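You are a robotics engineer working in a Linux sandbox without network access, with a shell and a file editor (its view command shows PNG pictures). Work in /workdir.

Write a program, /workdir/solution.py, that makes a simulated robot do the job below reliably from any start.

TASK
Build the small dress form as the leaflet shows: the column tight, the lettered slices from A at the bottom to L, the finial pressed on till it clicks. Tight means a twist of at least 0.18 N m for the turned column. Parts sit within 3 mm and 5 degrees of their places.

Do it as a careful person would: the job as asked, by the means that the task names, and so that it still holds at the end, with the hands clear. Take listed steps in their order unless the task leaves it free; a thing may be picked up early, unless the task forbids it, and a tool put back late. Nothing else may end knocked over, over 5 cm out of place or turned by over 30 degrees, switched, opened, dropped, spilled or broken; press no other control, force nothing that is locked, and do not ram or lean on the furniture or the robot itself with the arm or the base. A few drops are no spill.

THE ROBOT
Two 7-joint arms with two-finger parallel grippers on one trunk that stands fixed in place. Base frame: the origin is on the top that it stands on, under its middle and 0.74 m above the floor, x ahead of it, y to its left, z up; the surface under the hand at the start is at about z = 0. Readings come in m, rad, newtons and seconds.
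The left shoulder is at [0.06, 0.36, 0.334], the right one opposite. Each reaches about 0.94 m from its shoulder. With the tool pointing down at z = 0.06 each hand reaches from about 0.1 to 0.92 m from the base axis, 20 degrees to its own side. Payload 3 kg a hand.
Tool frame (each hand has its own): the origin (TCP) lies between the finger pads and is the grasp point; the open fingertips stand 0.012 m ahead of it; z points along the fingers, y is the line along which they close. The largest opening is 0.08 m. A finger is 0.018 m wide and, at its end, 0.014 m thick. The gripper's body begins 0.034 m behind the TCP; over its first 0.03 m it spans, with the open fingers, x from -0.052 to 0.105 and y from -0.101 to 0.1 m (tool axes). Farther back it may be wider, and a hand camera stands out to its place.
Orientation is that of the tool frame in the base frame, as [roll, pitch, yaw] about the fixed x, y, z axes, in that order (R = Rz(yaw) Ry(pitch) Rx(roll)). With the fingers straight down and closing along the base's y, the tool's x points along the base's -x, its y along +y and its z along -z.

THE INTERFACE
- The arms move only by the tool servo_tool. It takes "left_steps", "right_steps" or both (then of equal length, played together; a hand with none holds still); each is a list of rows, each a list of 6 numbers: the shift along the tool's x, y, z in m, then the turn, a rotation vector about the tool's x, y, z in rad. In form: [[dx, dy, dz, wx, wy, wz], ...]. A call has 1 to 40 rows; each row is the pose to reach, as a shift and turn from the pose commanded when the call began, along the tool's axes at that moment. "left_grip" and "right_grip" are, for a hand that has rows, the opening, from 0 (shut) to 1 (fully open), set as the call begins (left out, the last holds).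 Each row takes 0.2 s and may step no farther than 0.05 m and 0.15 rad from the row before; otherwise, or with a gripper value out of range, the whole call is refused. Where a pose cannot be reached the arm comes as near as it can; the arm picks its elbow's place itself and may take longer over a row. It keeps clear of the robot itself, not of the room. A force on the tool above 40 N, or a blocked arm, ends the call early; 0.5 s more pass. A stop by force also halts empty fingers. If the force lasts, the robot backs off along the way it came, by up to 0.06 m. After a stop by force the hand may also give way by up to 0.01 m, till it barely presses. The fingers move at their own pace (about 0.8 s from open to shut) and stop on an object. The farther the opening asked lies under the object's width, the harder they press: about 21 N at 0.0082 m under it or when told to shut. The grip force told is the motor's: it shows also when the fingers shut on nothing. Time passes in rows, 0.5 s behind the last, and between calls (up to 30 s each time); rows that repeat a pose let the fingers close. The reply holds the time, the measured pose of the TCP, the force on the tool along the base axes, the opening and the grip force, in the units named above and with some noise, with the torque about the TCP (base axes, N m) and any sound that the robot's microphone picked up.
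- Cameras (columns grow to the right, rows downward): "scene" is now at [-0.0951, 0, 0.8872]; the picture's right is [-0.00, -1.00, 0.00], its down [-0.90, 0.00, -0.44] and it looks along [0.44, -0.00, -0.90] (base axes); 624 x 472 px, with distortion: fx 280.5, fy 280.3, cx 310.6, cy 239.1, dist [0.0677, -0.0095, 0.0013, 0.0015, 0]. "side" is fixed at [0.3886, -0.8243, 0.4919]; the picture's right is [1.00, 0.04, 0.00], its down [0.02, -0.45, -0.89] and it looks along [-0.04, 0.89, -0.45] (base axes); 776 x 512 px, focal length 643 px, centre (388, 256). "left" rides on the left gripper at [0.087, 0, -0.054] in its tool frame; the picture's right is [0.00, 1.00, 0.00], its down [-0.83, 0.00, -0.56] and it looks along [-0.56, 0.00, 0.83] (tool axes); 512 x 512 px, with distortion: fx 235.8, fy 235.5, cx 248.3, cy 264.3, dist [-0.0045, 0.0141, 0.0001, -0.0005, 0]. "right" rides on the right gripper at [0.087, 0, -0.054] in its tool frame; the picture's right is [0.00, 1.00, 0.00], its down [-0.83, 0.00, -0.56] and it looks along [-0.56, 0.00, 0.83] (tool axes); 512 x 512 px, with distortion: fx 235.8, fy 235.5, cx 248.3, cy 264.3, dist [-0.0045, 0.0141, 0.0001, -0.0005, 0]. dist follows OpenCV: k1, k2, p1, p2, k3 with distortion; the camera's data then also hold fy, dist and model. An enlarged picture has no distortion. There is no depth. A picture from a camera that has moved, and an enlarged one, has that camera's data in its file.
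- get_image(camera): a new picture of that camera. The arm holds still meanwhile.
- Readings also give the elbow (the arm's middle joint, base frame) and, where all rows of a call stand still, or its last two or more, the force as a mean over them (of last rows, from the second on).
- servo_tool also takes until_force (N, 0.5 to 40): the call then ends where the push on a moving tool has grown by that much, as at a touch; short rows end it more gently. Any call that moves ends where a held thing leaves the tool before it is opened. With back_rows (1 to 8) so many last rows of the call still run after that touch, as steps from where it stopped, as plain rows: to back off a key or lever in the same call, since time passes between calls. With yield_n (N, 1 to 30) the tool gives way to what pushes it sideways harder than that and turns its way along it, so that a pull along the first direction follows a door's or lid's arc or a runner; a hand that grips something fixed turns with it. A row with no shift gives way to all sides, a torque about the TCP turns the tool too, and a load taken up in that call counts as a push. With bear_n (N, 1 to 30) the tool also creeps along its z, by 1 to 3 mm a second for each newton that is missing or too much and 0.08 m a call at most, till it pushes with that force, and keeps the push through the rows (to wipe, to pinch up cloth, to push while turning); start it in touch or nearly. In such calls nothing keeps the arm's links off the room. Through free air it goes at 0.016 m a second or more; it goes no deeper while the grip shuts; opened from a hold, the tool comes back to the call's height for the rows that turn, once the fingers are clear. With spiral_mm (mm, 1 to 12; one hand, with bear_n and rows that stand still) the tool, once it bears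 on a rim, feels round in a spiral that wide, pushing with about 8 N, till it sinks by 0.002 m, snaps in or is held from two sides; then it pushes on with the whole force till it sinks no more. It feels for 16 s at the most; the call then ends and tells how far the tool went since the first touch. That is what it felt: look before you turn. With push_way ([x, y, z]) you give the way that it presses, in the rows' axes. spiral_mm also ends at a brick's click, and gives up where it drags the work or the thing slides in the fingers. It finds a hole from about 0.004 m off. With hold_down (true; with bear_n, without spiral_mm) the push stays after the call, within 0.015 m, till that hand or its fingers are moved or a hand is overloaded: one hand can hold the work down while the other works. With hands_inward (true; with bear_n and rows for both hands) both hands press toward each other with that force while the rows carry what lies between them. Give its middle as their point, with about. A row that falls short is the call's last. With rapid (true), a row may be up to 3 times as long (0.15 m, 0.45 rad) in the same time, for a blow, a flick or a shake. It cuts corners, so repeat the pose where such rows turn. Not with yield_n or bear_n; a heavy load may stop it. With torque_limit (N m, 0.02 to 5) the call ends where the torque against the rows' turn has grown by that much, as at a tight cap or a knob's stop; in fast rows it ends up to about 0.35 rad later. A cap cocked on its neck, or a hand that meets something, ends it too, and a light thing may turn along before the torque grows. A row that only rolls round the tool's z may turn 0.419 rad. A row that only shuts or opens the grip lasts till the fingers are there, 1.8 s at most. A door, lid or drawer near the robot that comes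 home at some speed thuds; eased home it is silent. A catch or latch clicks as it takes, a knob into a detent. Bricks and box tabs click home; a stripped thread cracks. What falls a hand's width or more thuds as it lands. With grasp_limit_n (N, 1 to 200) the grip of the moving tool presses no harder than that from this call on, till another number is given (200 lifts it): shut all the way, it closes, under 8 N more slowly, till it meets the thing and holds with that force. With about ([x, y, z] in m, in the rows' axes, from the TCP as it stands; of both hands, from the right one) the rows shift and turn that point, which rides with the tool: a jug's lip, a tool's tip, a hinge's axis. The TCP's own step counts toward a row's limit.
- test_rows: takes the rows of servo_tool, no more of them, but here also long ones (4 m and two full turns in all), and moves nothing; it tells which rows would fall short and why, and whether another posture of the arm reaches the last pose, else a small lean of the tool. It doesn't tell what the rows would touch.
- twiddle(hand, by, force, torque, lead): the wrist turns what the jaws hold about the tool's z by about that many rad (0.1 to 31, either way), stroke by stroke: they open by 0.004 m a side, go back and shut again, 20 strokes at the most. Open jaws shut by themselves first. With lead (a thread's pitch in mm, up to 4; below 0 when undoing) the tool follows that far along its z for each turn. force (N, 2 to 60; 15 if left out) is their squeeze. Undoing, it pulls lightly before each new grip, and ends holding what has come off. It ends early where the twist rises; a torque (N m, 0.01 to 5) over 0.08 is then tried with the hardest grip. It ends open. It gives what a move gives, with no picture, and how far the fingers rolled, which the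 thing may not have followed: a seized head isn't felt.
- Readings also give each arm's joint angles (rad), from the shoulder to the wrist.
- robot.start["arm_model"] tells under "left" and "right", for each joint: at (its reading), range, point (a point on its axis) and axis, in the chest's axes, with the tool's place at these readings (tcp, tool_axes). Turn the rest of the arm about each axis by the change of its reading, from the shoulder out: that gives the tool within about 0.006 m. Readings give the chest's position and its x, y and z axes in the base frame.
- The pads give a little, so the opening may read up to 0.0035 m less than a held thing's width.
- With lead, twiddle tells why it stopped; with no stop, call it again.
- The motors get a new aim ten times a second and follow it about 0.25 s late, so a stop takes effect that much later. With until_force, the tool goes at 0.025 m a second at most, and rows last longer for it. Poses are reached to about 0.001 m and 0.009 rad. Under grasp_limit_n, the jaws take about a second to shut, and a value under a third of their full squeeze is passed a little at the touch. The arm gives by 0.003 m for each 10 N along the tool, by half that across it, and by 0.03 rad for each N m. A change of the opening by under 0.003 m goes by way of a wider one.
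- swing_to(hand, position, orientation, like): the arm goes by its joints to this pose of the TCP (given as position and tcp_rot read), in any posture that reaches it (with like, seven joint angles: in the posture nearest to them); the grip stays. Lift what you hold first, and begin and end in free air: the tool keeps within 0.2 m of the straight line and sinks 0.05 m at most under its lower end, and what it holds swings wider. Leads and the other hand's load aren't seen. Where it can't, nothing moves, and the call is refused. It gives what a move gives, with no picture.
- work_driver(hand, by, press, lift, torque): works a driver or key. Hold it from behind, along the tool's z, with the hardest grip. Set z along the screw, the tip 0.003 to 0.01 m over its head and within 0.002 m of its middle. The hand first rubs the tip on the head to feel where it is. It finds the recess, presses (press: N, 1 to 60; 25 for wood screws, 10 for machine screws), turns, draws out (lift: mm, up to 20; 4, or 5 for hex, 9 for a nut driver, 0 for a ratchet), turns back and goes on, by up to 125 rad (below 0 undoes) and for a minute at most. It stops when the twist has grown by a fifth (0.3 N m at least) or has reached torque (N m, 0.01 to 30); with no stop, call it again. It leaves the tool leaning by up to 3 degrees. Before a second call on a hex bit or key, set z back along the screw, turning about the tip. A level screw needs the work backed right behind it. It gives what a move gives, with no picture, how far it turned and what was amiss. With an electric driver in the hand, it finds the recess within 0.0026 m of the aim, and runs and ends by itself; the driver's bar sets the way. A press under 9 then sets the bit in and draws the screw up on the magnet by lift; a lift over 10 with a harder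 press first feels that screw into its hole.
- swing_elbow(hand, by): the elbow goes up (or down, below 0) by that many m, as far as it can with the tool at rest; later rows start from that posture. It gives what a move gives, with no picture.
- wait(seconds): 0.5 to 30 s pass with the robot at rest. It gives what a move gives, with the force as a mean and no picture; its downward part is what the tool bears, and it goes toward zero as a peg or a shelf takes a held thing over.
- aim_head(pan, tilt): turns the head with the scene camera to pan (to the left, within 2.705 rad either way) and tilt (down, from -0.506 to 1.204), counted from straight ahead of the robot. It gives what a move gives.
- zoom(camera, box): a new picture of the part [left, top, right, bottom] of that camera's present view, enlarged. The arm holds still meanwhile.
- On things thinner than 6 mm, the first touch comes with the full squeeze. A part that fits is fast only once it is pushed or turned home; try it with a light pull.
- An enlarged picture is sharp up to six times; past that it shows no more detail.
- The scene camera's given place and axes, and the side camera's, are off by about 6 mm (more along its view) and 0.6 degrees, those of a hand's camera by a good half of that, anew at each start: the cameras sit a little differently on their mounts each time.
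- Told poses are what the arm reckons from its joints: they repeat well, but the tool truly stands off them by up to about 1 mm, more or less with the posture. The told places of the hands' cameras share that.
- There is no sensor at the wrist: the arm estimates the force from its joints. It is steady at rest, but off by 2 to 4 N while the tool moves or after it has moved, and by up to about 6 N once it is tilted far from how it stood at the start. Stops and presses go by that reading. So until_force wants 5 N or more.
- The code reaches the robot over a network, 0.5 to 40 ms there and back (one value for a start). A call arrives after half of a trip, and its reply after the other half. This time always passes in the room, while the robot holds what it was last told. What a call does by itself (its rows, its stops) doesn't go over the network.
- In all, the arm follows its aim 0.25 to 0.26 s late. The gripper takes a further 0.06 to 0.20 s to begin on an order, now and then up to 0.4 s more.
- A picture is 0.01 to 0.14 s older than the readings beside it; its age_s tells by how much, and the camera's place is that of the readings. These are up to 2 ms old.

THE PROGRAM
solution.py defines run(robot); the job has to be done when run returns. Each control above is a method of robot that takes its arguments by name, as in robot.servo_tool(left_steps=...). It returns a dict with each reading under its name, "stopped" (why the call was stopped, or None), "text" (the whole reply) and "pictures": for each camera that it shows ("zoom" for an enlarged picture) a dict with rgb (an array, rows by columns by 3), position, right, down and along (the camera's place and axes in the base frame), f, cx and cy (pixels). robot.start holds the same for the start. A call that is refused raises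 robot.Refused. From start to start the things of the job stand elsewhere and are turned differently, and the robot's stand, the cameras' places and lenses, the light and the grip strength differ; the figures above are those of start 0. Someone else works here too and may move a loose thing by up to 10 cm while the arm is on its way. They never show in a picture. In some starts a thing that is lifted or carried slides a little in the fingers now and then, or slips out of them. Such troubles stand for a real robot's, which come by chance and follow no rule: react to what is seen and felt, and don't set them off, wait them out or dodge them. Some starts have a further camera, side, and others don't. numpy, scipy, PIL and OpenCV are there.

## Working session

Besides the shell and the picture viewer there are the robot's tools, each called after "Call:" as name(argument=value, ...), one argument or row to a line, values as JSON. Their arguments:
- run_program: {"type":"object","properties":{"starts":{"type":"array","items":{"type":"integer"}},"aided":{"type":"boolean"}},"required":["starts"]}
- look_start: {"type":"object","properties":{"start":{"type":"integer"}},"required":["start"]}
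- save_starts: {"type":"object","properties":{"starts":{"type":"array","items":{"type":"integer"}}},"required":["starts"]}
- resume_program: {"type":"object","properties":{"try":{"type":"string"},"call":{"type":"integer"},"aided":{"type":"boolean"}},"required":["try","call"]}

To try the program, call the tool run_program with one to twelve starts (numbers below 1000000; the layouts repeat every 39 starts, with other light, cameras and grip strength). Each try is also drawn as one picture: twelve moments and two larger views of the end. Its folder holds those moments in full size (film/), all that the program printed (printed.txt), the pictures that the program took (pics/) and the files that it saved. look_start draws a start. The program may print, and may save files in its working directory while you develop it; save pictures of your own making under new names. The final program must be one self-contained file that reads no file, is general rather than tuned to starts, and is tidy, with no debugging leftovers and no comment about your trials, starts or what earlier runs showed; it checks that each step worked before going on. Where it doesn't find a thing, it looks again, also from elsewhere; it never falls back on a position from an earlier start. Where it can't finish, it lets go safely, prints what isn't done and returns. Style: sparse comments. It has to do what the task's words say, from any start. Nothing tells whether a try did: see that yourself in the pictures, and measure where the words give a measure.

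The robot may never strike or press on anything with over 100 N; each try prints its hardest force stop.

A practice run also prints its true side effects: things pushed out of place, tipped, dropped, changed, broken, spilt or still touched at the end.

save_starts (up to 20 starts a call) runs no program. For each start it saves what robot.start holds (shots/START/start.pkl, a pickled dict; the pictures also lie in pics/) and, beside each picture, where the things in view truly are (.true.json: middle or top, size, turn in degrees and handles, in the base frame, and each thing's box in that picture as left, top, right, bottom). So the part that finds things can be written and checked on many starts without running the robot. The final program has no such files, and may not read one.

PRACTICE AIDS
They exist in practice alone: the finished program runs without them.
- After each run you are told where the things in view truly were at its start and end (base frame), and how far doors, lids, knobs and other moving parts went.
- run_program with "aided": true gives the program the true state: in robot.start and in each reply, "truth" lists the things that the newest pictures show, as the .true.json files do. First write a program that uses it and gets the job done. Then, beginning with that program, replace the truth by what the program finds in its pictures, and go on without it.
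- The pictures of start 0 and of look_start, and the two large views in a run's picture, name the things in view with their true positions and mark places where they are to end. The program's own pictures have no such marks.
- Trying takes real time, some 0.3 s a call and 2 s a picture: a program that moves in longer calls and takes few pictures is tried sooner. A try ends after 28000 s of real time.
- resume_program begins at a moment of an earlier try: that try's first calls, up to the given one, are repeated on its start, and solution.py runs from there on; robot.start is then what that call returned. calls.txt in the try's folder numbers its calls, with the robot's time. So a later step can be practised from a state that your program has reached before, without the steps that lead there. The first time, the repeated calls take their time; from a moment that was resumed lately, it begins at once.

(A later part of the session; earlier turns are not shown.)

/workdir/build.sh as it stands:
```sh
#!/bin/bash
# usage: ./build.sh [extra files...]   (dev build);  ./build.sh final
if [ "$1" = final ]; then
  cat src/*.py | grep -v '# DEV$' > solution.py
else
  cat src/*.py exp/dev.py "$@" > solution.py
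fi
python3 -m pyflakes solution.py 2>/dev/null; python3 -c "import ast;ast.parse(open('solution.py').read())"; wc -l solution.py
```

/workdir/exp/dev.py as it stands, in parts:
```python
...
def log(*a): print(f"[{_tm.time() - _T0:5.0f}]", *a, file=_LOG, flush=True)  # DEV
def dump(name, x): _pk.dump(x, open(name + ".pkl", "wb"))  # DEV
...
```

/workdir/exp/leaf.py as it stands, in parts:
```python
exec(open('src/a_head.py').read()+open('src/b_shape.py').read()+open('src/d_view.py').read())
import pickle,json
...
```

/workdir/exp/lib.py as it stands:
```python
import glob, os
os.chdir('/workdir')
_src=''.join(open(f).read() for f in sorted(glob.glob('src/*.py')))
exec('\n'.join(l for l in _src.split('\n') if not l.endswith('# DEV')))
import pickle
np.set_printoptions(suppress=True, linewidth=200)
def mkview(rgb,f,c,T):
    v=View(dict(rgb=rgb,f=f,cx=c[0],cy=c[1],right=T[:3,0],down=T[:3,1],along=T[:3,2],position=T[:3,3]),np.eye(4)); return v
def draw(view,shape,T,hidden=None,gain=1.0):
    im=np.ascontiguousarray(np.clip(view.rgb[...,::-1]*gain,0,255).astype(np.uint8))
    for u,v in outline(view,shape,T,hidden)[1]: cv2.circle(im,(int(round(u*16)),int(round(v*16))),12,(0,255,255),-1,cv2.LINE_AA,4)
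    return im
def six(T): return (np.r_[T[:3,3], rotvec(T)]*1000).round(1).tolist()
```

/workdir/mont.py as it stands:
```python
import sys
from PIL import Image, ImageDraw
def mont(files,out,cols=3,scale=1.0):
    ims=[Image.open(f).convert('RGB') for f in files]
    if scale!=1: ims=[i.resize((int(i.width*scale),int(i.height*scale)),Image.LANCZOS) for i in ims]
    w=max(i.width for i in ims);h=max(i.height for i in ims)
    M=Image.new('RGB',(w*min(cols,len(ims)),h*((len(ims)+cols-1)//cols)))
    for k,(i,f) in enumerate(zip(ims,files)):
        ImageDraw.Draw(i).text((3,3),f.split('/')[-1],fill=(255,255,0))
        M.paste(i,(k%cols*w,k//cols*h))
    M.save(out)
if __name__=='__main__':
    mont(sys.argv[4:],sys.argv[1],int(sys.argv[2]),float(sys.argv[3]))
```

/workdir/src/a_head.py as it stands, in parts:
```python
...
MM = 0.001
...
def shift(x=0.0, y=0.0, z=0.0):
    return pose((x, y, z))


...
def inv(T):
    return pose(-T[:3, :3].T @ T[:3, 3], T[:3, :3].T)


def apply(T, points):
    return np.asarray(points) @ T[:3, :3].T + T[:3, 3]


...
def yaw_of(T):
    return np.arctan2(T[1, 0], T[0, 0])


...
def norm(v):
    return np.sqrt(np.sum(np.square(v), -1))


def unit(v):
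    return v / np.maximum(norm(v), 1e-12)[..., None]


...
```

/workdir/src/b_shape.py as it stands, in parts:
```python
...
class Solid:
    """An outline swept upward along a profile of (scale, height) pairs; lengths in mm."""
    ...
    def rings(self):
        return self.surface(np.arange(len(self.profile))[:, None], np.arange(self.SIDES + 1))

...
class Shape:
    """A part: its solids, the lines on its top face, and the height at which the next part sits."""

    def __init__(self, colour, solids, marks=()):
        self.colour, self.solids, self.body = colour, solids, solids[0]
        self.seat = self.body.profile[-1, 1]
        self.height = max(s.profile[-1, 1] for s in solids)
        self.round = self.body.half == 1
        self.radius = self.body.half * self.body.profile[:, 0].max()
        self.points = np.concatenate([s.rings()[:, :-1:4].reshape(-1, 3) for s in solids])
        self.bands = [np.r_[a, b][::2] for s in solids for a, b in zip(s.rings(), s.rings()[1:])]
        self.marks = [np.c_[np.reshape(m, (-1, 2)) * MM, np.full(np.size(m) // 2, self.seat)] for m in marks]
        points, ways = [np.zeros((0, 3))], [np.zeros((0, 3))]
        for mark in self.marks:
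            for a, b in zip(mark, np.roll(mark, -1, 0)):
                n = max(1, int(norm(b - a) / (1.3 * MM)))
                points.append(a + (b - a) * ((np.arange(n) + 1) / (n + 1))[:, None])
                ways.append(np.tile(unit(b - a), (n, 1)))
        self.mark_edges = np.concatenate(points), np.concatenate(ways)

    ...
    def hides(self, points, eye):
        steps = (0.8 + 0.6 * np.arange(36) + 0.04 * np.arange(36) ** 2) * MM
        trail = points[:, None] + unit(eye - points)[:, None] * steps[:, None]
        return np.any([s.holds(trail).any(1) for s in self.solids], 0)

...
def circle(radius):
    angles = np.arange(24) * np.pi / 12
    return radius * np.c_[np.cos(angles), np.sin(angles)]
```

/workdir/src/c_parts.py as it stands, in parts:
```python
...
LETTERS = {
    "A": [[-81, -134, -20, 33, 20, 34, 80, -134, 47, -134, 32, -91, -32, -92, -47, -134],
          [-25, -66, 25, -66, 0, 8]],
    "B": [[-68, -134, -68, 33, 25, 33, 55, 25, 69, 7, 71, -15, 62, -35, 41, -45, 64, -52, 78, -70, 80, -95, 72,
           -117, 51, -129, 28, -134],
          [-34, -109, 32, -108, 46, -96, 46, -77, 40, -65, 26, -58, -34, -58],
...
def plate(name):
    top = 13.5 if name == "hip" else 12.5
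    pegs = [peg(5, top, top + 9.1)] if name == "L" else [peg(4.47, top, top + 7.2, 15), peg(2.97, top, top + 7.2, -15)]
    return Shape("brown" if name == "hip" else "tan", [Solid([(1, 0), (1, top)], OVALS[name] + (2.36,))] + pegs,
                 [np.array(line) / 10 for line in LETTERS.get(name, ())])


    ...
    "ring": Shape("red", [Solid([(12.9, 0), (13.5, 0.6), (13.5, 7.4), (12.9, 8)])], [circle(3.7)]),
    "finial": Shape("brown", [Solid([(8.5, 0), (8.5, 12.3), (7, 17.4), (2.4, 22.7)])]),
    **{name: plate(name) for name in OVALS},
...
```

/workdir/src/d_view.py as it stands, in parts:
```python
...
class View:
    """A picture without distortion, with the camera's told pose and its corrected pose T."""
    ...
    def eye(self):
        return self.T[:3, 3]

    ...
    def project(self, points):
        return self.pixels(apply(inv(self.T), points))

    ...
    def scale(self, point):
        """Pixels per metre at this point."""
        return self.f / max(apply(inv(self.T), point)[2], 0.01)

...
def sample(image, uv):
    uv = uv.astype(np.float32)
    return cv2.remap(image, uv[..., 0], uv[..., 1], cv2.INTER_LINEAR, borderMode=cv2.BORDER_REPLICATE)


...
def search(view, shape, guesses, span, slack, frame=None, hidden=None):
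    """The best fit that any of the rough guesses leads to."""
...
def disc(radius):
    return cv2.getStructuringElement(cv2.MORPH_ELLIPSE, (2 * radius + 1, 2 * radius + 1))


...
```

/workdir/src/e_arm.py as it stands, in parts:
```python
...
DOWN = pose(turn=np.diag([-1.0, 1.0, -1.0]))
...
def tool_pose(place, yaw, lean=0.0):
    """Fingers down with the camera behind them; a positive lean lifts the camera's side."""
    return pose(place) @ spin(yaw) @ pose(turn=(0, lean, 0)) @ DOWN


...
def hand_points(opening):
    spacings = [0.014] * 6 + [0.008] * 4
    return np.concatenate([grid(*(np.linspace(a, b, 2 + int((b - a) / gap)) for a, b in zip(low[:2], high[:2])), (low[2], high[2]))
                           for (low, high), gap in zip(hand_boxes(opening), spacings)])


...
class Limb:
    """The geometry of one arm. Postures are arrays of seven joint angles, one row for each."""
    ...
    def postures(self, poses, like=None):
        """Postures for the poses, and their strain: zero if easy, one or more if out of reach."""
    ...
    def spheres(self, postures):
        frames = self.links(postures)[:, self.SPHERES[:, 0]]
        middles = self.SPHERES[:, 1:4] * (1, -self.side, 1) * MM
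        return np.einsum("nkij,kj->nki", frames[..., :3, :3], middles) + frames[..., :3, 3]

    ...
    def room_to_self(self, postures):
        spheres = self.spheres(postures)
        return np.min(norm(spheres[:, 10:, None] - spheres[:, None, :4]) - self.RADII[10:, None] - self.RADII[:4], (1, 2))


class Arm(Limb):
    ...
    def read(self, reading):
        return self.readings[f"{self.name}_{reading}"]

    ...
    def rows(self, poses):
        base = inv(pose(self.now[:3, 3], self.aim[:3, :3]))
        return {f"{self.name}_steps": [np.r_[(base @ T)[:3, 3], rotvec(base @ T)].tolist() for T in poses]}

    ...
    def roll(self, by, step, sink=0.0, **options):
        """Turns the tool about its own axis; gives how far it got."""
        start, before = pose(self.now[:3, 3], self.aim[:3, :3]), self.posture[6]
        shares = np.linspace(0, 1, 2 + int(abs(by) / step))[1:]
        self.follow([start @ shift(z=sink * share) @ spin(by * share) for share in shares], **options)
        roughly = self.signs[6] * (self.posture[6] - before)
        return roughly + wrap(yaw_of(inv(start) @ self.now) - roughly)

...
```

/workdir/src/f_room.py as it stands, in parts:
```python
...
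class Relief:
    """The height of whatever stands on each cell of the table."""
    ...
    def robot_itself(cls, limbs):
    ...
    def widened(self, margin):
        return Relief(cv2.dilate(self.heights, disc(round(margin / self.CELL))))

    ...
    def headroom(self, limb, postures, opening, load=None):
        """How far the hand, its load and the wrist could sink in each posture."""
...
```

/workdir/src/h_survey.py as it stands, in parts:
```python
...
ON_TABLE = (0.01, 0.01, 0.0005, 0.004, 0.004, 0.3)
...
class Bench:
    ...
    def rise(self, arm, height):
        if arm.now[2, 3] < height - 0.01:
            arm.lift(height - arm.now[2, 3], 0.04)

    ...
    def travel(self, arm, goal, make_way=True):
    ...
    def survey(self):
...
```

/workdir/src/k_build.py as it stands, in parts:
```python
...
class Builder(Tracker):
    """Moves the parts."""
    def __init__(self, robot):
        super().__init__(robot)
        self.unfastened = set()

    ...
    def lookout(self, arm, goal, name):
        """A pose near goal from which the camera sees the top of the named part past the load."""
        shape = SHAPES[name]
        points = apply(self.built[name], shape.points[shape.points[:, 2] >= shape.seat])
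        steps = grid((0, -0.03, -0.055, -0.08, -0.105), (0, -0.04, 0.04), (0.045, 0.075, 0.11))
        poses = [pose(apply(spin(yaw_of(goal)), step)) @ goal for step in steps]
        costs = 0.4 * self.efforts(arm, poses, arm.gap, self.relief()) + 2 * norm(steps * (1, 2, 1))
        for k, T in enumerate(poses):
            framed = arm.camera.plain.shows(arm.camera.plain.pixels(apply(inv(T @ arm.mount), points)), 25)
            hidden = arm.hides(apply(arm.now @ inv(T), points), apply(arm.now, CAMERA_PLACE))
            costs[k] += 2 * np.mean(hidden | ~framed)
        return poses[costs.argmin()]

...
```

View /workdir/tmp/a.png

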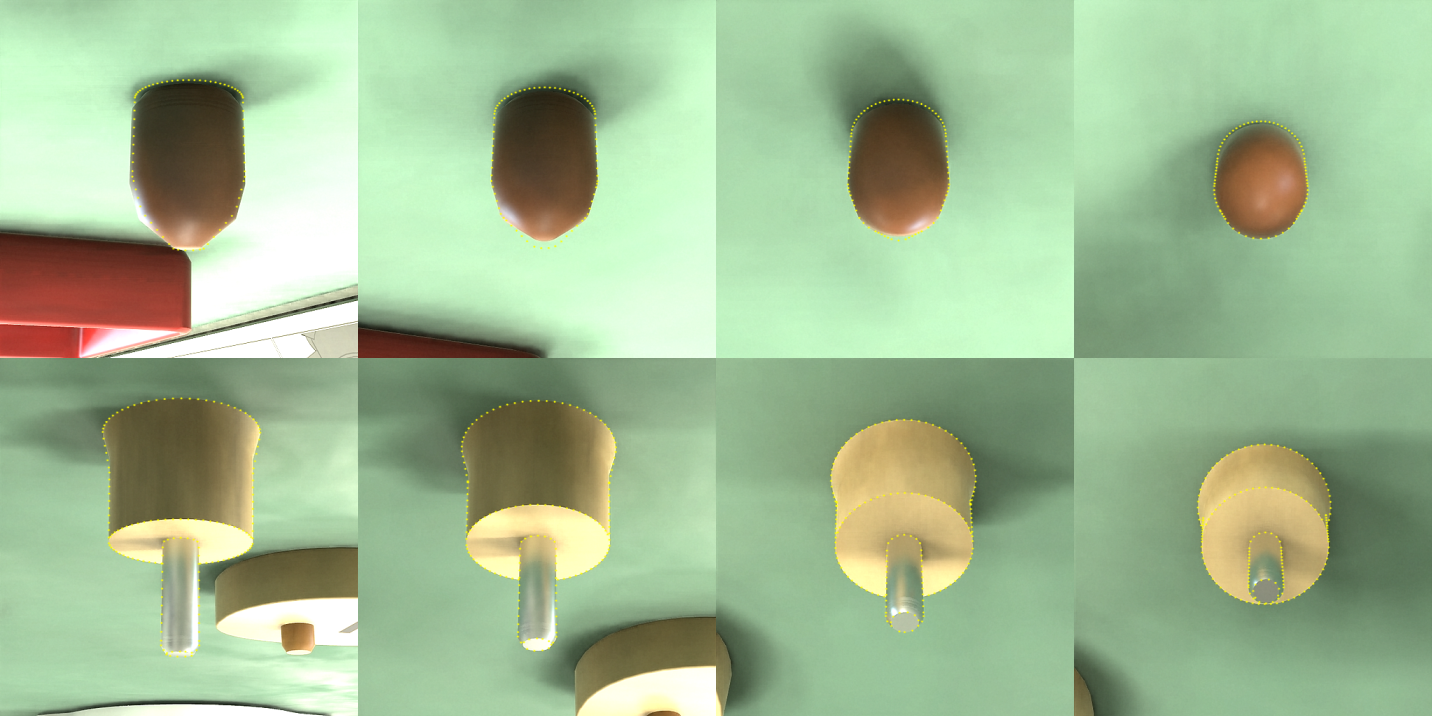

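```bash
cd /workdir && cat > tmp/f2.py <<'EOF'
exec(open('/workdir/exp/lib.py').read())
V=pickle.load(open('runs/013_start0/views.pkl','rb'))[:4]
views=[mkview(*v[2:]) for v in V]; P=V[0][1]
cs=[]
for v in views:
    im=np.log(cv2.GaussianBlur(v.rgb.astype(np.float32),(0,0),1)+3)
    r=im[...,0]-im[...,1]
    c=v.project(apply(P,(0,0,.012))).astype(int)
    lo=np.median(r[:100]); m=(r>lo+0.25).astype(np.uint8)
    m[r>r[c[1],c[0]]+0.6]=0
    m=cv2.morphologyEx(m,cv2.MORPH_OPEN,disc(8))
    _,l=cv2.connectedComponents(m); m=(l==l[c[1],c[0]]).astype(np.uint8)
    cs.append(cv2.findContours(m,cv2.RETR_EXTERNAL,cv2.CHAIN_APPROX_NONE)[0][0][::4,0].astype(float))
def prof(x): return [(x[0],0),(x[1],x[2]),(x[3],x[4]),(x[5],x[6]),(x[7],x[8])]
def res(x):
    pts=Solid(prof(x)).rings().reshape(-1,3); out=[]
    for k,(v,c) in enumerate(zip(views,cs)):
        h=cv2.convexHull(v.project(apply(shift(*x[9+3*k:12+3*k]*MM)@P,pts)).astype(np.float32))
        out+=[cv2.pointPolygonTest(h,tuple(p),True)-0.3 for p in c]
    return np.r_[out,x[9:]*np.tile([1,1,3],4)]
x=least_squares(res,np.r_[7.5,8.4,2,8.6,12.3,7,17.4,2.4,22.7,np.zeros(12)+.1],diff_step=None,jac=lambda x:np.stack([(res(x+d)-res(x-d))/.04 for d in .02*np.eye(len(x))],1),loss='soft_l1').x
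print(np.round(prof(x),2).tolist(),x[9:].round(1),np.median(abs(res(x))))
S=Shape('brown',[Solid(prof(x))])
ims=[np.clip(views[0].rgb[...,::-1]*2.5,0,255).astype(np.uint8)[80:400,110:430]]+[draw(v,S,shift(*x[9+3*k:12+3*k]*MM)@P,gain=2)[80:400,110:430] for k,v in enumerate(views)][:3]
cv2.imwrite('tmp/a.png',np.hstack(ims))
EOF
python3 tmp/f2.py
```

```text
[[8.96, 0.0], [8.14, 2.16], [8.16, 5.13], [8.6, 11.21], [1.9, 11.98]] [-25.5  49.4  22.1  -0.5   0.7   4.9  -3.7  -2.8   0.3  -4.    4.2  -5.7] 6.762714571643329
```

View /workdir/tmp/a.png

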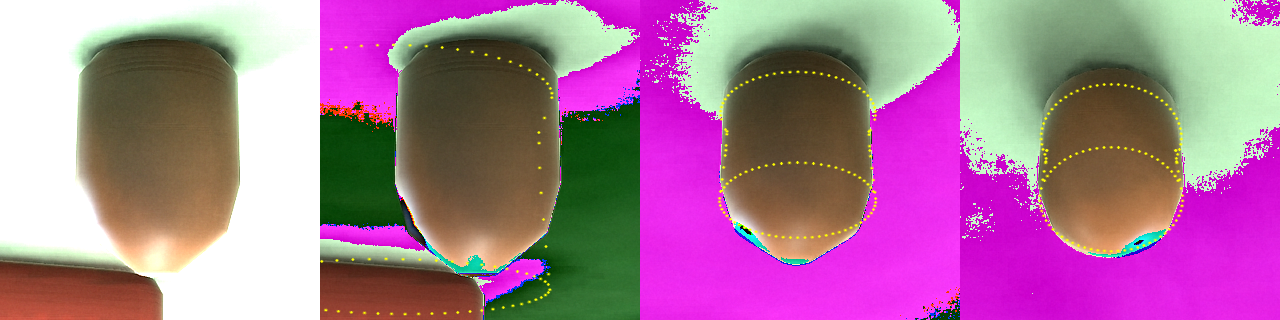

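```bash
cd /workdir && cat > tmp/f2.py <<'EOF'
exec(open('/workdir/exp/lib.py').read())
V=pickle.load(open('runs/013_start0/views.pkl','rb'))[:4]
views=[mkview(*v[2:]) for v in V]; P=V[0][1]
def prof(x): return [(x[0],0),(x[1],x[2]),(x[3],x[4]),(x[5],x[6]),(x[7],x[8])]
x=np.r_[7.0,8.5,2,8.5,12.3,7,17.4,2.4,22.7,np.tile([-.5,.3,0],4)]
def hull(x,k): return cv2.convexHull(views[k].project(apply(shift(*x[9+3*k:12+3*k]*MM)@P,Solid(prof(x)).rings().reshape(-1,3))).astype(np.float32))
for reach in (12,6,4):
    cs=[]
    for k,v in enumerate(views):
        im=np.log(cv2.GaussianBlur(v.rgb.astype(np.float32),(0,0),1.2)+3); r=im[...,0]-im[...,1]
        h=hull(x,k)[:,0]; pts=[];ns=[]
        for a,b in zip(h,np.roll(h,-1,0)):
            n=max(1,int(norm(b-a)/5))
            for t in range(n): pts.append(a+(b-a)*(t+.5)/n); ns.append(unit(b-a)[::-1]*[1,-1])
        pts,ns=np.array(pts),np.array(ns); st=np.arange(-reach,reach+.1,.25)
        pr=sample(r,pts[:,None]+ns[:,None]*st[:,None]); d=pr[:,:-8]-pr[:,8:]
        ok=d.max(1)>0.05
        cs.append((pts+ns*st[4:-4][d.argmax(1)][:,None])[ok])
    def res(x):
        out=[]
        for k,c in enumerate(cs):
            h=hull(x,k); out+=[cv2.pointPolygonTest(h,tuple(map(float,p)),True) for p in c]
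        return np.r_[out,x[9:]*np.tile([1,1,5],4)]
    x=least_squares(res,x,jac=lambda x:np.stack([(res(x+d)-res(x-d))/.04 for d in .02*np.eye(len(x))],1),loss='soft_l1').x
    print(np.round(prof(x),2).tolist(),x[9:].round(1),np.median(abs(res(x))))
S=Shape('brown',[Solid(prof(x))])
for v in views:
    T,a=search(v,S,[P],0.008,ON_TABLE); print(round(a,2),six(inv(P)@T))
ims=[draw(v,S,shift(*x[9+3*k:12+3*k]*MM)@P,gain=2.0)[80:400,110:430] for k,v in enumerate(views)]
cv2.imwrite('tmp/a.png',np.hstack(ims))
EOF
python3 tmp/f2.py
```

```text
[[7.14, 0.0], [8.36, 1.67], [8.42, 13.05], [6.98, 18.11], [1.93, 22.08]] [-0.3 -0.1  0.1 -0.3 -0.2  0.1 -0.7  0.2 -0.  -0.3  0.6 -0. ] 0.270859203822687
[[7.15, 0.0], [8.37, 1.68], [8.42, 13.1], [6.97, 18.12], [2.04, 22.04]] [-0.3 -0.1  0.1 -0.3 -0.3  0.  -0.7  0.2 -0.1 -0.3  0.6  0. ] 0.26037566713585064
[[7.15, 0.0], [8.39, 1.73], [8.41, 13.13], [6.98, 18.13], [1.94, 22.1]] [-0.3 -0.2  0.1 -0.3 -0.3  0.  -0.7  0.2 -0.1 -0.3  0.6  0. ] 0.2568496906650112
0.77 [-1.2, 2.2, 0.5, -0.6, 0.1, 0.0]
0.83 [-0.4, 0.1, 0.3, -0.6, -0.5, -0.0]
0.78 [-0.5, 0.5, 0.4, -0.3, 1.0, 0.0]
0.71 [-0.2, 0.4, 0.4, -1.6, 1.3, 0.0]
```

View /workdir/tmp/a.png

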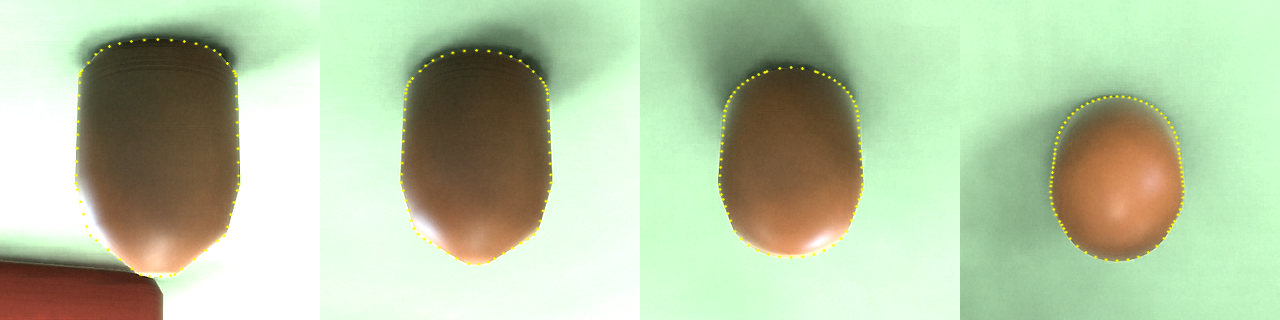

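```bash
cd /workdir && python3 - <<'EOF'
s=open('src/c_parts.py').read()
s=s.replace("[(8.5, 0), (8.5, 12.3), (7, 17.4), (2.4, 22.7)]","[(7.1, 0), (8.5, 1.9), (8.5, 13), (7, 18.1), (2, 22.1)]")
s=s.replace("""                 [np.array(line) / 10 for line in LETTERS.get(name, ())])""","""                 [np.array(line) / 10 for line in LETTERS.get(name, ())], bevel=0.5)""")
open('src/c_parts.py','w').write(s)
s=open('src/b_shape.py').read()
s=s.replace("def __init__(self, colour, solids, marks=()):","def __init__(self, colour, solids, marks=(), bevel=0.0):")
s=s.replace("""        self.seat = self.body.profile[-1, 1]
""","""        self.rim = self.body.profile[-1, 1]
        self.seat = self.rim + bevel * MM
""")
s=s.replace("np.full(np.size(m) // 2, self.seat)]","np.full(np.size(m) // 2, self.rim)]")
s=s.replace("""        steps = (0.8 + 0.6 * np.arange(36) + 0.04 * np.arange(36) ** 2) * MM
        trail = points[:, None] + unit(eye - points)[:, None] * steps[:, None]
""","""        steps = (0.8 + 0.6 * np.arange(44) + 0.04 * np.arange(44) ** 2) * MM
        steps = steps + np.maximum(norm(points) - norm(self.points).max(), 0)[:, None]
        trail = points[:, None] + unit(eye - points)[:, None] * steps[..., None]
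""")
open('src/b_shape.py','w').write(s)
s=open('src/k_build.py').read()
s=s.replace("shape.points[:, 2] >= shape.seat]","shape.points[:, 2] >= shape.rim]")
open('src/k_build.py','w').write(s)
EOF
cat > exp/probe.py <<'EOF'
def run(robot):
    b = Builder(robot)
    b.ground = Relief(Relief.robot_itself(b.arms))
    for arm in b.arms:
        b.rise(arm, 0.38)
    for arm in b.arms:
        b.travel(arm, arm.parks[0])
    rng = np.random.default_rng(int(robot.start["left_position"][0] * 1e4))
    out = []
    arm = b.arms[1]
    while len(out) < 700:
        kind = len(out) % 3
        centre = ((0, 0), (0.06, 0.36), (0.06, -0.36))[kind]
        r = rng.uniform(*((0.07, 0.2), (0.11, 0.27), (0.13, 0.3))[kind])
        a = rng.uniform(-1.6, 1.6)
        T = tool_pose((centre[0] + r * np.cos(a), centre[1] + r * np.sin(a), rng.choice([0.014, 0.03, 0.06, 0.1])), rng.uniform(-np.pi, np.pi), rng.choice([0, 0, 0.2, -0.2, 0.4, -0.4, 0.6, 0.8]))
        q, strain = arm.postures([T])
        if strain[0] > 1.1:
            continue
        reply = robot.test_rows(**arm.rows([T]))
        out.append((kind, T, q[0], reply["text"]))
    dump("probe", (out, b.arms[0].posture, [(a.shoulder, a.ranges) for a in b.arms]))
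EOF
./build.sh exp/probe.py
```

```text
1752 solution.py
```

Call:
run_program(
  starts=[4],
  aided=true,
)

```text
start 4: the program ran to its end; ended at 22 s after 704 calls; force stops 0; side effects: none; picture: runs/014_start4/film.png
truly, at the start (base frame, m): form foot middle [0.362, 0.105, 0.022], turned -80.0 degrees; column collar middle [0.499, 0.295, 0.005], turned -90.0 degrees; hip plate middle [0.495, 0.097, 0.011], turned -102.0 degrees; form slice middle [0.313, 0.252, 0.01], turned -106.0 degrees; form slice middle [0.191, -0.227, 0.01], turned -8.0 degrees; form slice middle [0.287, 0.387, 0.01], turned 166.0 degrees; form slice middle [0.377, -0.025, 0.01], turned -180.0 degrees; form slice middle [0.499, 0.4, 0.01], turned -105.0 degrees; form slice middle [0.534, -0.174, 0.01], turned 86.0 degrees; form slice middle [0.49, 0.198, 0.01], turned -72.0 degrees; form slice middle [0.098, 0.028, 0.01], turned 60.0 degrees; form slice middle [0.399, 0.396, 0.01], turned 28.0 degrees; form slice middle [0.334, -0.117, 0.01], turned -68.0 degrees; form slice middle [0.136, 0.166, 0.01], turned 144.0 degrees; form slice middle [0.436, -0.099, 0.011], turned 159.0 degrees; form neck middle [0.183, 0.41, 0.019], turned -77.0 degrees
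truly, at the end (base frame, m): form foot middle [0.362, 0.105, 0.022], turned -80.0 degrees; column collar middle [0.499, 0.295, 0.005], turned -90.0 degrees; hip plate middle [0.495, 0.097, 0.011], turned -102.0 degrees; form slice middle [0.313, 0.252, 0.01], turned -106.0 degrees; form slice middle [0.191, -0.227, 0.01], turned -8.0 degrees; form slice middle [0.287, 0.387, 0.01], turned 166.0 degrees; form slice middle [0.377, -0.025, 0.01], turned -180.0 degrees; form slice middle [0.499, 0.4, 0.01], turned -105.0 degrees; form slice middle [0.534, -0.174, 0.01], turned 86.0 degrees; form slice middle [0.49, 0.198, 0.01], turned -72.0 degrees; form slice middle [0.098, 0.028, 0.01], turned 60.0 degrees; form slice middle [0.399, 0.396, 0.01], turned 28.0 degrees; form slice middle [0.334, -0.117, 0.01], turned -68.0 degrees; form slice middle [0.136, 0.166, 0.01], turned 144.0 degrees; form slice middle [0.436, -0.099, 0.011], turned 159.0 degrees; form neck middle [0.183, 0.41, 0.019], turned -77.0 degrees
```

```bash
cd /workdir && cat > tmp/p1.py <<'EOF'
exec(open('/workdir/exp/lib.py').read())
import re
out,ql,lim=pickle.load(open('runs/014_start4/probe.pkl','rb'))
c=Counter((k,re.sub(r'-?[\d.]+','#',t)) for k,T,q,t in out)
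for (k,t),n in sorted(c.items()): print(k,n,t[:330].replace('\n',' | '))
EOF
python3 tmp/p1.py | head -50; python3 mont.py tmp/a.png 2 1.1 runs/012_start4/pics/$(ls runs/012_start4/pics | grep 'png$' | head -1) runs/014_start4/film/$(ls runs/014_start4/film | head -12 | tail -1); ls runs/014_start4/film; ls runs/012_start4/pics | head
```

```text
0 39 every row is in reach
0 5 right hand would fall short: row # (row #: joint # at its end (# is at the shoulder); short by # m and # rad; another posture of the arm reaches the last pose)
0 1 right hand would fall short: row # (row #: joint # at its end (# is at the shoulder); short by # m and # rad; no clear posture reaches the last pose from here)
0 2 right hand would fall short: row # (row #: joint # at its end (# is at the shoulder); short by # m and # rad; no clear posture reaches the last pose from here; it does with the tool turned by [#, #, #] rad about the base axes)
0 35 right hand would fall short: row # (row #: joint #, # at its end (# is at the shoulder); short by # m and # rad; another posture of the arm reaches the last pose)
0 20 right hand would fall short: row # (row #: joint #, # at its end (# is at the shoulder); short by # m and # rad; no clear posture reaches the last pose from here; it does with the tool turned by [#, #, #] rad about the base axes)
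0 2 right hand would fall short: row # (row #: joint #, #, # at its end (# is at the shoulder); short by # m and # rad; another posture of the arm reaches the last pose)
0 4 right hand would fall short: row # (row #: the arm would meet the other arm; short by # m and # rad; no clear posture reaches the last pose from here; it does with the tool turned by [#, #, #] rad about the base axes)
0 58 right hand would fall short: row # (row #: the arm would meet the robot's body; short by # m and # rad; another posture of the arm reaches the last pose)
0 13 right hand would fall short: row # (row #: the arm would meet the robot's body; short by # m and # rad; no clear posture reaches the last pose from here)
0 55 right hand would fall short: row # (row #: the arm would meet the robot's body; short by # m and # rad; no clear posture reaches the last pose from here; it does with the tool turned by [#, #, #] rad about the base axes)
1 56 every row is in reach
1 10 right hand would fall short: row # (row #: joint # at its end (# is at the shoulder); short by # m and # rad; another posture of the arm reaches the last pose)
1 4 right hand would fall short: row # (row #: joint # at its end (# is at the shoulder); short by # m and # rad; no clear posture reaches the last pose from here)
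1 2 right hand would fall short: row # (row #: joint # at its end (# is at the shoulder); short by # m and # rad; no clear posture reaches the last pose from here; it does with the tool turned by [#, #, #] rad about the base axes)
1 3 right hand would fall short: row # (row #: joint #, # at its end (# is at the shoulder); short by # m and # rad; another posture of the arm reaches the last pose)
1 2 right hand would fall short: row # (row #: joint #, # at its end (# is at the shoulder); short by # m and # rad; no clear posture reaches the last pose from here)
1 3 right hand would fall short: row # (row #: joint #, # at its end (# is at the shoulder); short by # m and # rad; no clear posture reaches the last pose from here; it does with the tool turned by [#, #, #] rad about the base axes)
1 1 right hand would fall short: row # (row #: joint #, #, # at its end (# is at the shoulder); short by # m and # rad; another posture of the arm reaches the last pose)
1 3 right hand would fall short: row # (row #: the arm would meet the other arm; short by # m and # rad; another posture of the arm reaches the last pose)
1 24 right hand would fall short: row # (row #: the arm would meet the other arm; short by # m and # rad; no clear posture reaches the last pose from here)
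1 18 right hand would fall short: row # (row #: the arm would meet the other arm; short by # m and # rad; no clear posture reaches the last pose from here; it does with the tool turned by [#, #, #] rad about the base axes)
1 28 right hand would fall short: row # (row #: the arm would meet the robot's body; short by # m and # rad; another posture of the arm reaches the last pose)
1 35 right hand would fall short: row # (row #: the arm would meet the robot's body; short by # m and # rad; no clear posture reaches the last pose from here)
1 44 right hand would fall short: row # (row #: the arm would meet the robot's body; short by # m and # rad; no clear posture reaches the last pose from here; it does with the tool turned by [#, #, #] rad about the base axes)
2 156 every row is in reach
2 8 right hand would fall short: row # (row #: joint # at its end (# is at the shoulder); short by # m and # rad; another posture of the arm reaches the last pose)
2 1 right hand would fall short: row # (row #: joint # at its end (# is at the shoulder); short by # m and # rad; no clear posture reaches the last pose from here; it does with the tool turned by [#, #, #] rad about the base axes)
2 15 right hand would fall short: row # (row #: joint #, # at its end (# is at the shoulder); short by # m and # rad; another posture of the arm reaches the last pose)
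2 2 right hand would fall short: row # (row #: joint #, # at its end (# is at the shoulder); short by # m and # rad; no clear posture reaches the last pose from here; it does with the tool turned by [#, #, #] rad about the base axes)
2 2 right hand would fall short: row # (row #: joint #, #, # at its end (# is at the shoulder); short by # m and # rad; another posture of the arm reaches the last pose)
2 36 right hand would fall short: row # (row #: the arm would meet the robot's body; short by # m and # rad; another posture of the arm reaches the last pose)
2 1 right hand would fall short: row # (row #: the arm would meet the robot's body; short by # m and # rad; no clear posture reaches the last pose from here)
2 12 right hand would fall short: row # (row #: the arm would meet the robot's body; short by # m and # rad; no clear posture reaches the last pose from here; it does with the tool turned by [#, #, #] rad about the base axes)
00_0s.png
01_0s.png
02_5s.png
03_5s.png
04_10s.png
05_10s.png
06_15s.png
07_15s.png
08_20s.png
09_20s.png
10_22s.png
11_22s.png
000_left.json
000_left.png
000_right.json
000_right.png
000_scene.json
000_scene.png
000_side.json
000_side.png
003_zoom.json
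003_zoom.png
```

```bash
cd /workdir && cat > tmp/p2.py <<'EOF'
exec(open('/workdir/exp/lib.py').read())
out,ql,lim=pickle.load(open('runs/014_start4/probe.pkl','rb'))
L,R=[Limb(*l) for l in lim]
kind=np.array([o[0] for o in out]); T=np.array([o[1] for o in out]); Q=np.array([o[2] for o in out]); ok=np.array(['no clear' not in o[3] for o in out])
rel=Relief(Relief.robot_itself([L,R]))
def best(f,ok):
    ths=np.sort(f); err=[np.sum((f>t)!=ok) for t in ths]; t=ths[np.argmin(err)]
    return f"thr {t:.3f} err {min(err)}/{len(f)}  max bad {f[~ok].max():.3f} min ok {f[ok].min():.3f} p90 bad {np.percentile(f[~ok],90):.3f}"
room=R.room(Q,L,ql[None])[:,0]; rs=R.room_to_self(Q)
hr=rel.widened(0.004).headroom(R,Q,0.08)
mine=(room-0.01>0)&(rs>0)&(hr>-0.004)
for k in range(3):
    m=kind==k
    print(k,'ok',ok[m].sum(),'mine ok & bad',(mine&~ok)[m].sum(),'mine bad & ok',(~mine&ok)[m].sum())
print('other',best(room[kind==1],ok[kind==1]))
print('self',best(rs[kind==2],ok[kind==2]))
S=R.spheres(Q)
m=kind==0
for x0 in (-0.06,-0.04,-0.02,0,0.02,0.04):
    f=np.min(norm(S[...,:2]-(x0,0))-R.RADII,1); print('pole',x0,best(f[m],ok[m]))
P=np.einsum('nij,kj->nki',T[:,:3,:3],hand_points(0.08))+T[:,None,:3,3]
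for x0 in (-0.06,-0.04,-0.02,0,0.02,0.04):
    f=np.minimum(np.min(norm(P[...,:2]-(x0,0)),1),np.min((norm(S[...,:2]-(x0,0))-R.RADII)[:,:16],1)); print('pole pts',x0,best(f[m],ok[m]))
m=kind==1
for x0 in (0.02,0.04,0.06):
    f=np.minimum(np.min(norm(P[...,:2]-(x0,0.36)),1),np.min((norm(S[...,:2]-(x0,0.36))-R.RADII)[:,:16],1)); print('base pts',x0,best(f[m],ok[m]))
    f=np.min(norm(S[...,:2]-(x0,.36))-R.RADII,1); print('base',x0,best(f[m],ok[m]))
m=(kind==0)&ok
r=norm(T[:,:2,3])
for i in np.flatnonzero(m)[np.argsort(r[m])][:14]:
    t=T[i]@DOWN; print((T[i,:3,3]*1000).round(0),'yaw',round(yaw_of(t),2),'lean',round(-np.arcsin(t[2,0]),1), mine[i])
EOF
python3 tmp/p2.py; python3 - <<'EOF'
import pickle,cv2,numpy as np
s=pickle.load(open('/workdir/runs/012_start4/survey.pkl','rb'))
a=cv2.imread('/workdir/runs/012_start4/pics/000_side.png')
cv2.imwrite('/workdir/tmp/a.png',np.hstack([a,s['views'][0][0][...,::-1]]))
EOF
```

```text
0 ok 139 mine ok & bad 1 mine bad & ok 101
1 ok 101 mine ok & bad 6 mine bad & ok 33
2 ok 217 mine ok & bad 3 mine bad & ok 28
other thr 0.032 err 32/233  max bad 0.078 min ok -0.017 p90 bad 0.025
self thr -0.031 err 17/233  max bad 0.170 min ok -0.031 p90 bad 0.116
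pole -0.06 thr 0.027 err 70/234  max bad 0.133 min ok -0.043 p90 bad 0.072
pole -0.04 thr 0.015 err 66/234  max bad 0.117 min ok -0.046 p90 bad 0.055
pole -0.02 thr -0.006 err 68/234  max bad 0.101 min ok -0.051 p90 bad 0.038
pole 0 thr -0.006 err 69/234  max bad 0.087 min ok -0.049 p90 bad 0.021
pole 0.02 thr -0.027 err 77/234  max bad 0.075 min ok -0.055 p90 bad 0.017
pole 0.04 thr -0.003 err 84/234  max bad 0.064 min ok -0.057 p90 bad 0.018
pole pts -0.06 thr 0.025 err 71/234  max bad 0.120 min ok -0.043 p90 bad 0.074
pole pts -0.04 thr 0.015 err 69/234  max bad 0.103 min ok -0.046 p90 bad 0.057
pole pts -0.02 thr 0.006 err 73/234  max bad 0.088 min ok -0.051 p90 bad 0.041
pole pts 0 thr 0.004 err 75/234  max bad 0.075 min ok -0.049 p90 bad 0.023
pole pts 0.02 thr 0.007 err 83/234  max bad 0.066 min ok -0.055 p90 bad 0.017
pole pts 0.04 thr -0.052 err 92/234  max bad 0.063 min ok -0.057 p90 bad 0.019
base pts 0.02 thr 0.120 err 15/233  max bad 0.128 min ok 0.092 p90 bad 0.110
base 0.02 thr 0.120 err 18/233  max bad 0.131 min ok 0.099 p90 bad 0.115
base pts 0.04 thr 0.105 err 15/233  max bad 0.115 min ok 0.081 p90 bad 0.101
base 0.04 thr 0.104 err 15/233  max bad 0.122 min ok 0.081 p90 bad 0.100
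base pts 0.06 thr 0.096 err 16/233  max bad 0.113 min ok 0.062 p90 bad 0.085
base 0.06 thr 0.097 err 12/233  max bad 0.122 min ok 0.062 p90 bad 0.090
[ 59. -38. 100.] yaw 2.65 lean -0.2 False
[ 61. -38. 100.] yaw -0.61 lean 0.6 False
[ 13. -74. 100.] yaw 2.37 lean -0.0 False
[ 79.   3. 100.] yaw 2.26 lean 0.2 False
[ 73.  38. 100.] yaw 3.01 lean -0.0 False
[ 81.  20. 100.] yaw 2.48 lean -0.2 False
[ 21. -83. 100.] yaw 1.35 lean -0.0 False
[85. 11. 60.] yaw -0.39 lean 0.6 False
[  2. -86.  14.] yaw 2.17 lean -0.0 False
[68. 55. 30.] yaw -1.96 lean -0.2 False
[47. 74. 30.] yaw -1.41 lean -0.0 False
[83. 36. 60.] yaw 1.01 lean -0.4 False
[ 91. -18. 100.] yaw -2.37 lean 0.2 False
[  0.  94. 100.] yaw 2.03 lean 0.8 False
```

View /workdir/tmp/a.png

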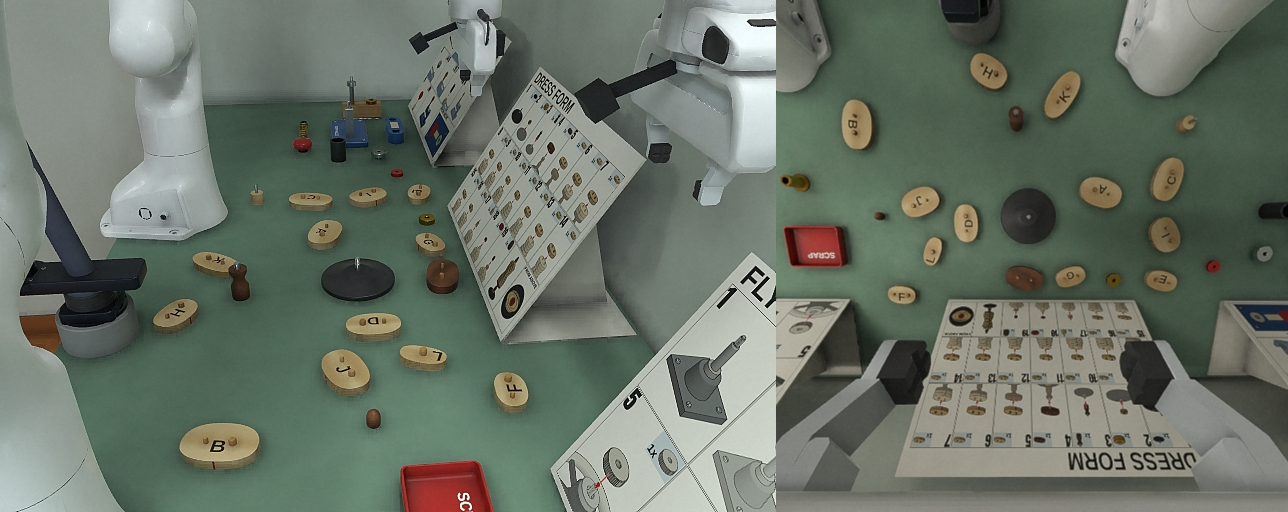

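```bash
cd /workdir && cat exp/plan_test.py; ls shots | wc -l; ls shots/4 shots/4/pics; cat > tmp/p3.py <<'EOF'
exec(open('/workdir/exp/lib.py').read())
import json
def load(p):
    j=json.load(open(p+'.json')); j['rgb']=cv2.imread(p+'.png')[...,::-1]; return View(j,np.eye(4))
s=pickle.load(open('runs/012_start4/survey.pkl','rb'))
vs=[load('runs/012_start4/pics/000_side'),load('runs/012_start4/pics/000_scene')]+[mkview(*v) for v in s['views'][:3]]
ims=[]
for v in vs:
    c=v.project(np.array([0.03,0,0.06])); h=0.11*v.scale(np.array([0.03,0,0.06])); k=150/h
    M=np.array([[k,0,150-k*c[0]],[0,k,150-k*c[1]]])
    im=cv2.warpAffine(np.clip(v.rgb[...,::-1]*1.8,0,255).astype(np.uint8),M,(300,300),flags=cv2.INTER_CUBIC)
    def poly(p,col): cv2.polylines(im,[((v.project(np.array(p))-c)*k+150).round().astype(np.int32)],True,col,1)
    for z in (0.09,0.11): poly([(0.065,0.025,z),(0.065,-0.025,z),(-0.08,-0.025,z),(-0.08,0.025,z)],(0,255,255))
    for z in (0,0.05): poly(np.c_[circle(0.05),np.full(24,z)],(0,0,255))
    ims.append(im)
cv2.imwrite('tmp/a.png',np.hstack(ims))
EOF
python3 tmp/p3.py
```

```text
import os,pickle,time,sys
os.chdir('/workdir/tmp'); sys.path.insert(0,'/workdir')
from solution import *
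class R:
    start=pickle.load(open('../shots/0/start.pkl','rb'))
    class Refused(Exception): pass
def bench(d):
    b=Planner(R); s=pickle.load(open(f'../runs/{d}/survey.pkl','rb'))
    b.ground=Relief(s['heights']); b.loose=dict(s['loose']); b.built={'foot':b.loose.pop('foot')}
    for a in b.arms: a.calibrated=True
    return b
def desc(p):
    return f"{p.arm.name[0]}:{p.cost:.1f}" + (f"(g{p.grip.cost:.1f})" if p.grip.cost else "") + ('' if p.final else f"->{p.target[:2,3].round(2).tolist()}")
if __name__=='__main__':
  for d in sys.argv[1:]:
    d=os.path.basename(d.rstrip('/'))
    b=bench(d); t=time.time(); out=[]
    for n in ORDER:
        if b.hemmed_in(n):
            try: p=b.detour(n); out.append(f'early {n} '+desc(p)); b.loose[n]=p.target
            except Trouble as e: out.append(f'EARLY {e}')
    for n in ORDER:
        try:
            for _ in range(3):
                p=b.plan(n)
                if p.cost>1 or not p.final: out.append(f'{n} '+desc(p))
                if p.final: b.built[n]=p.target; break
                b.loose[n]=p.target
        except Trouble as e: out.append(f'FAIL {e} {b.loose[n][:2,3].round(3)}')
        b.built.setdefault(n,b.tower(n)[n]); b.loose.pop(n)
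    print(d, round(time.time()-t), 's', '; '.join(out))
40
shots/4:
pics
start.pkl

shots/4/pics:
000_left.json
000_left.png
000_left.true.json
000_right.json
000_right.png
000_right.true.json
000_scene.json
000_scene.png
000_scene.true.json
000_side.json
000_side.png
000_side.true.json
```

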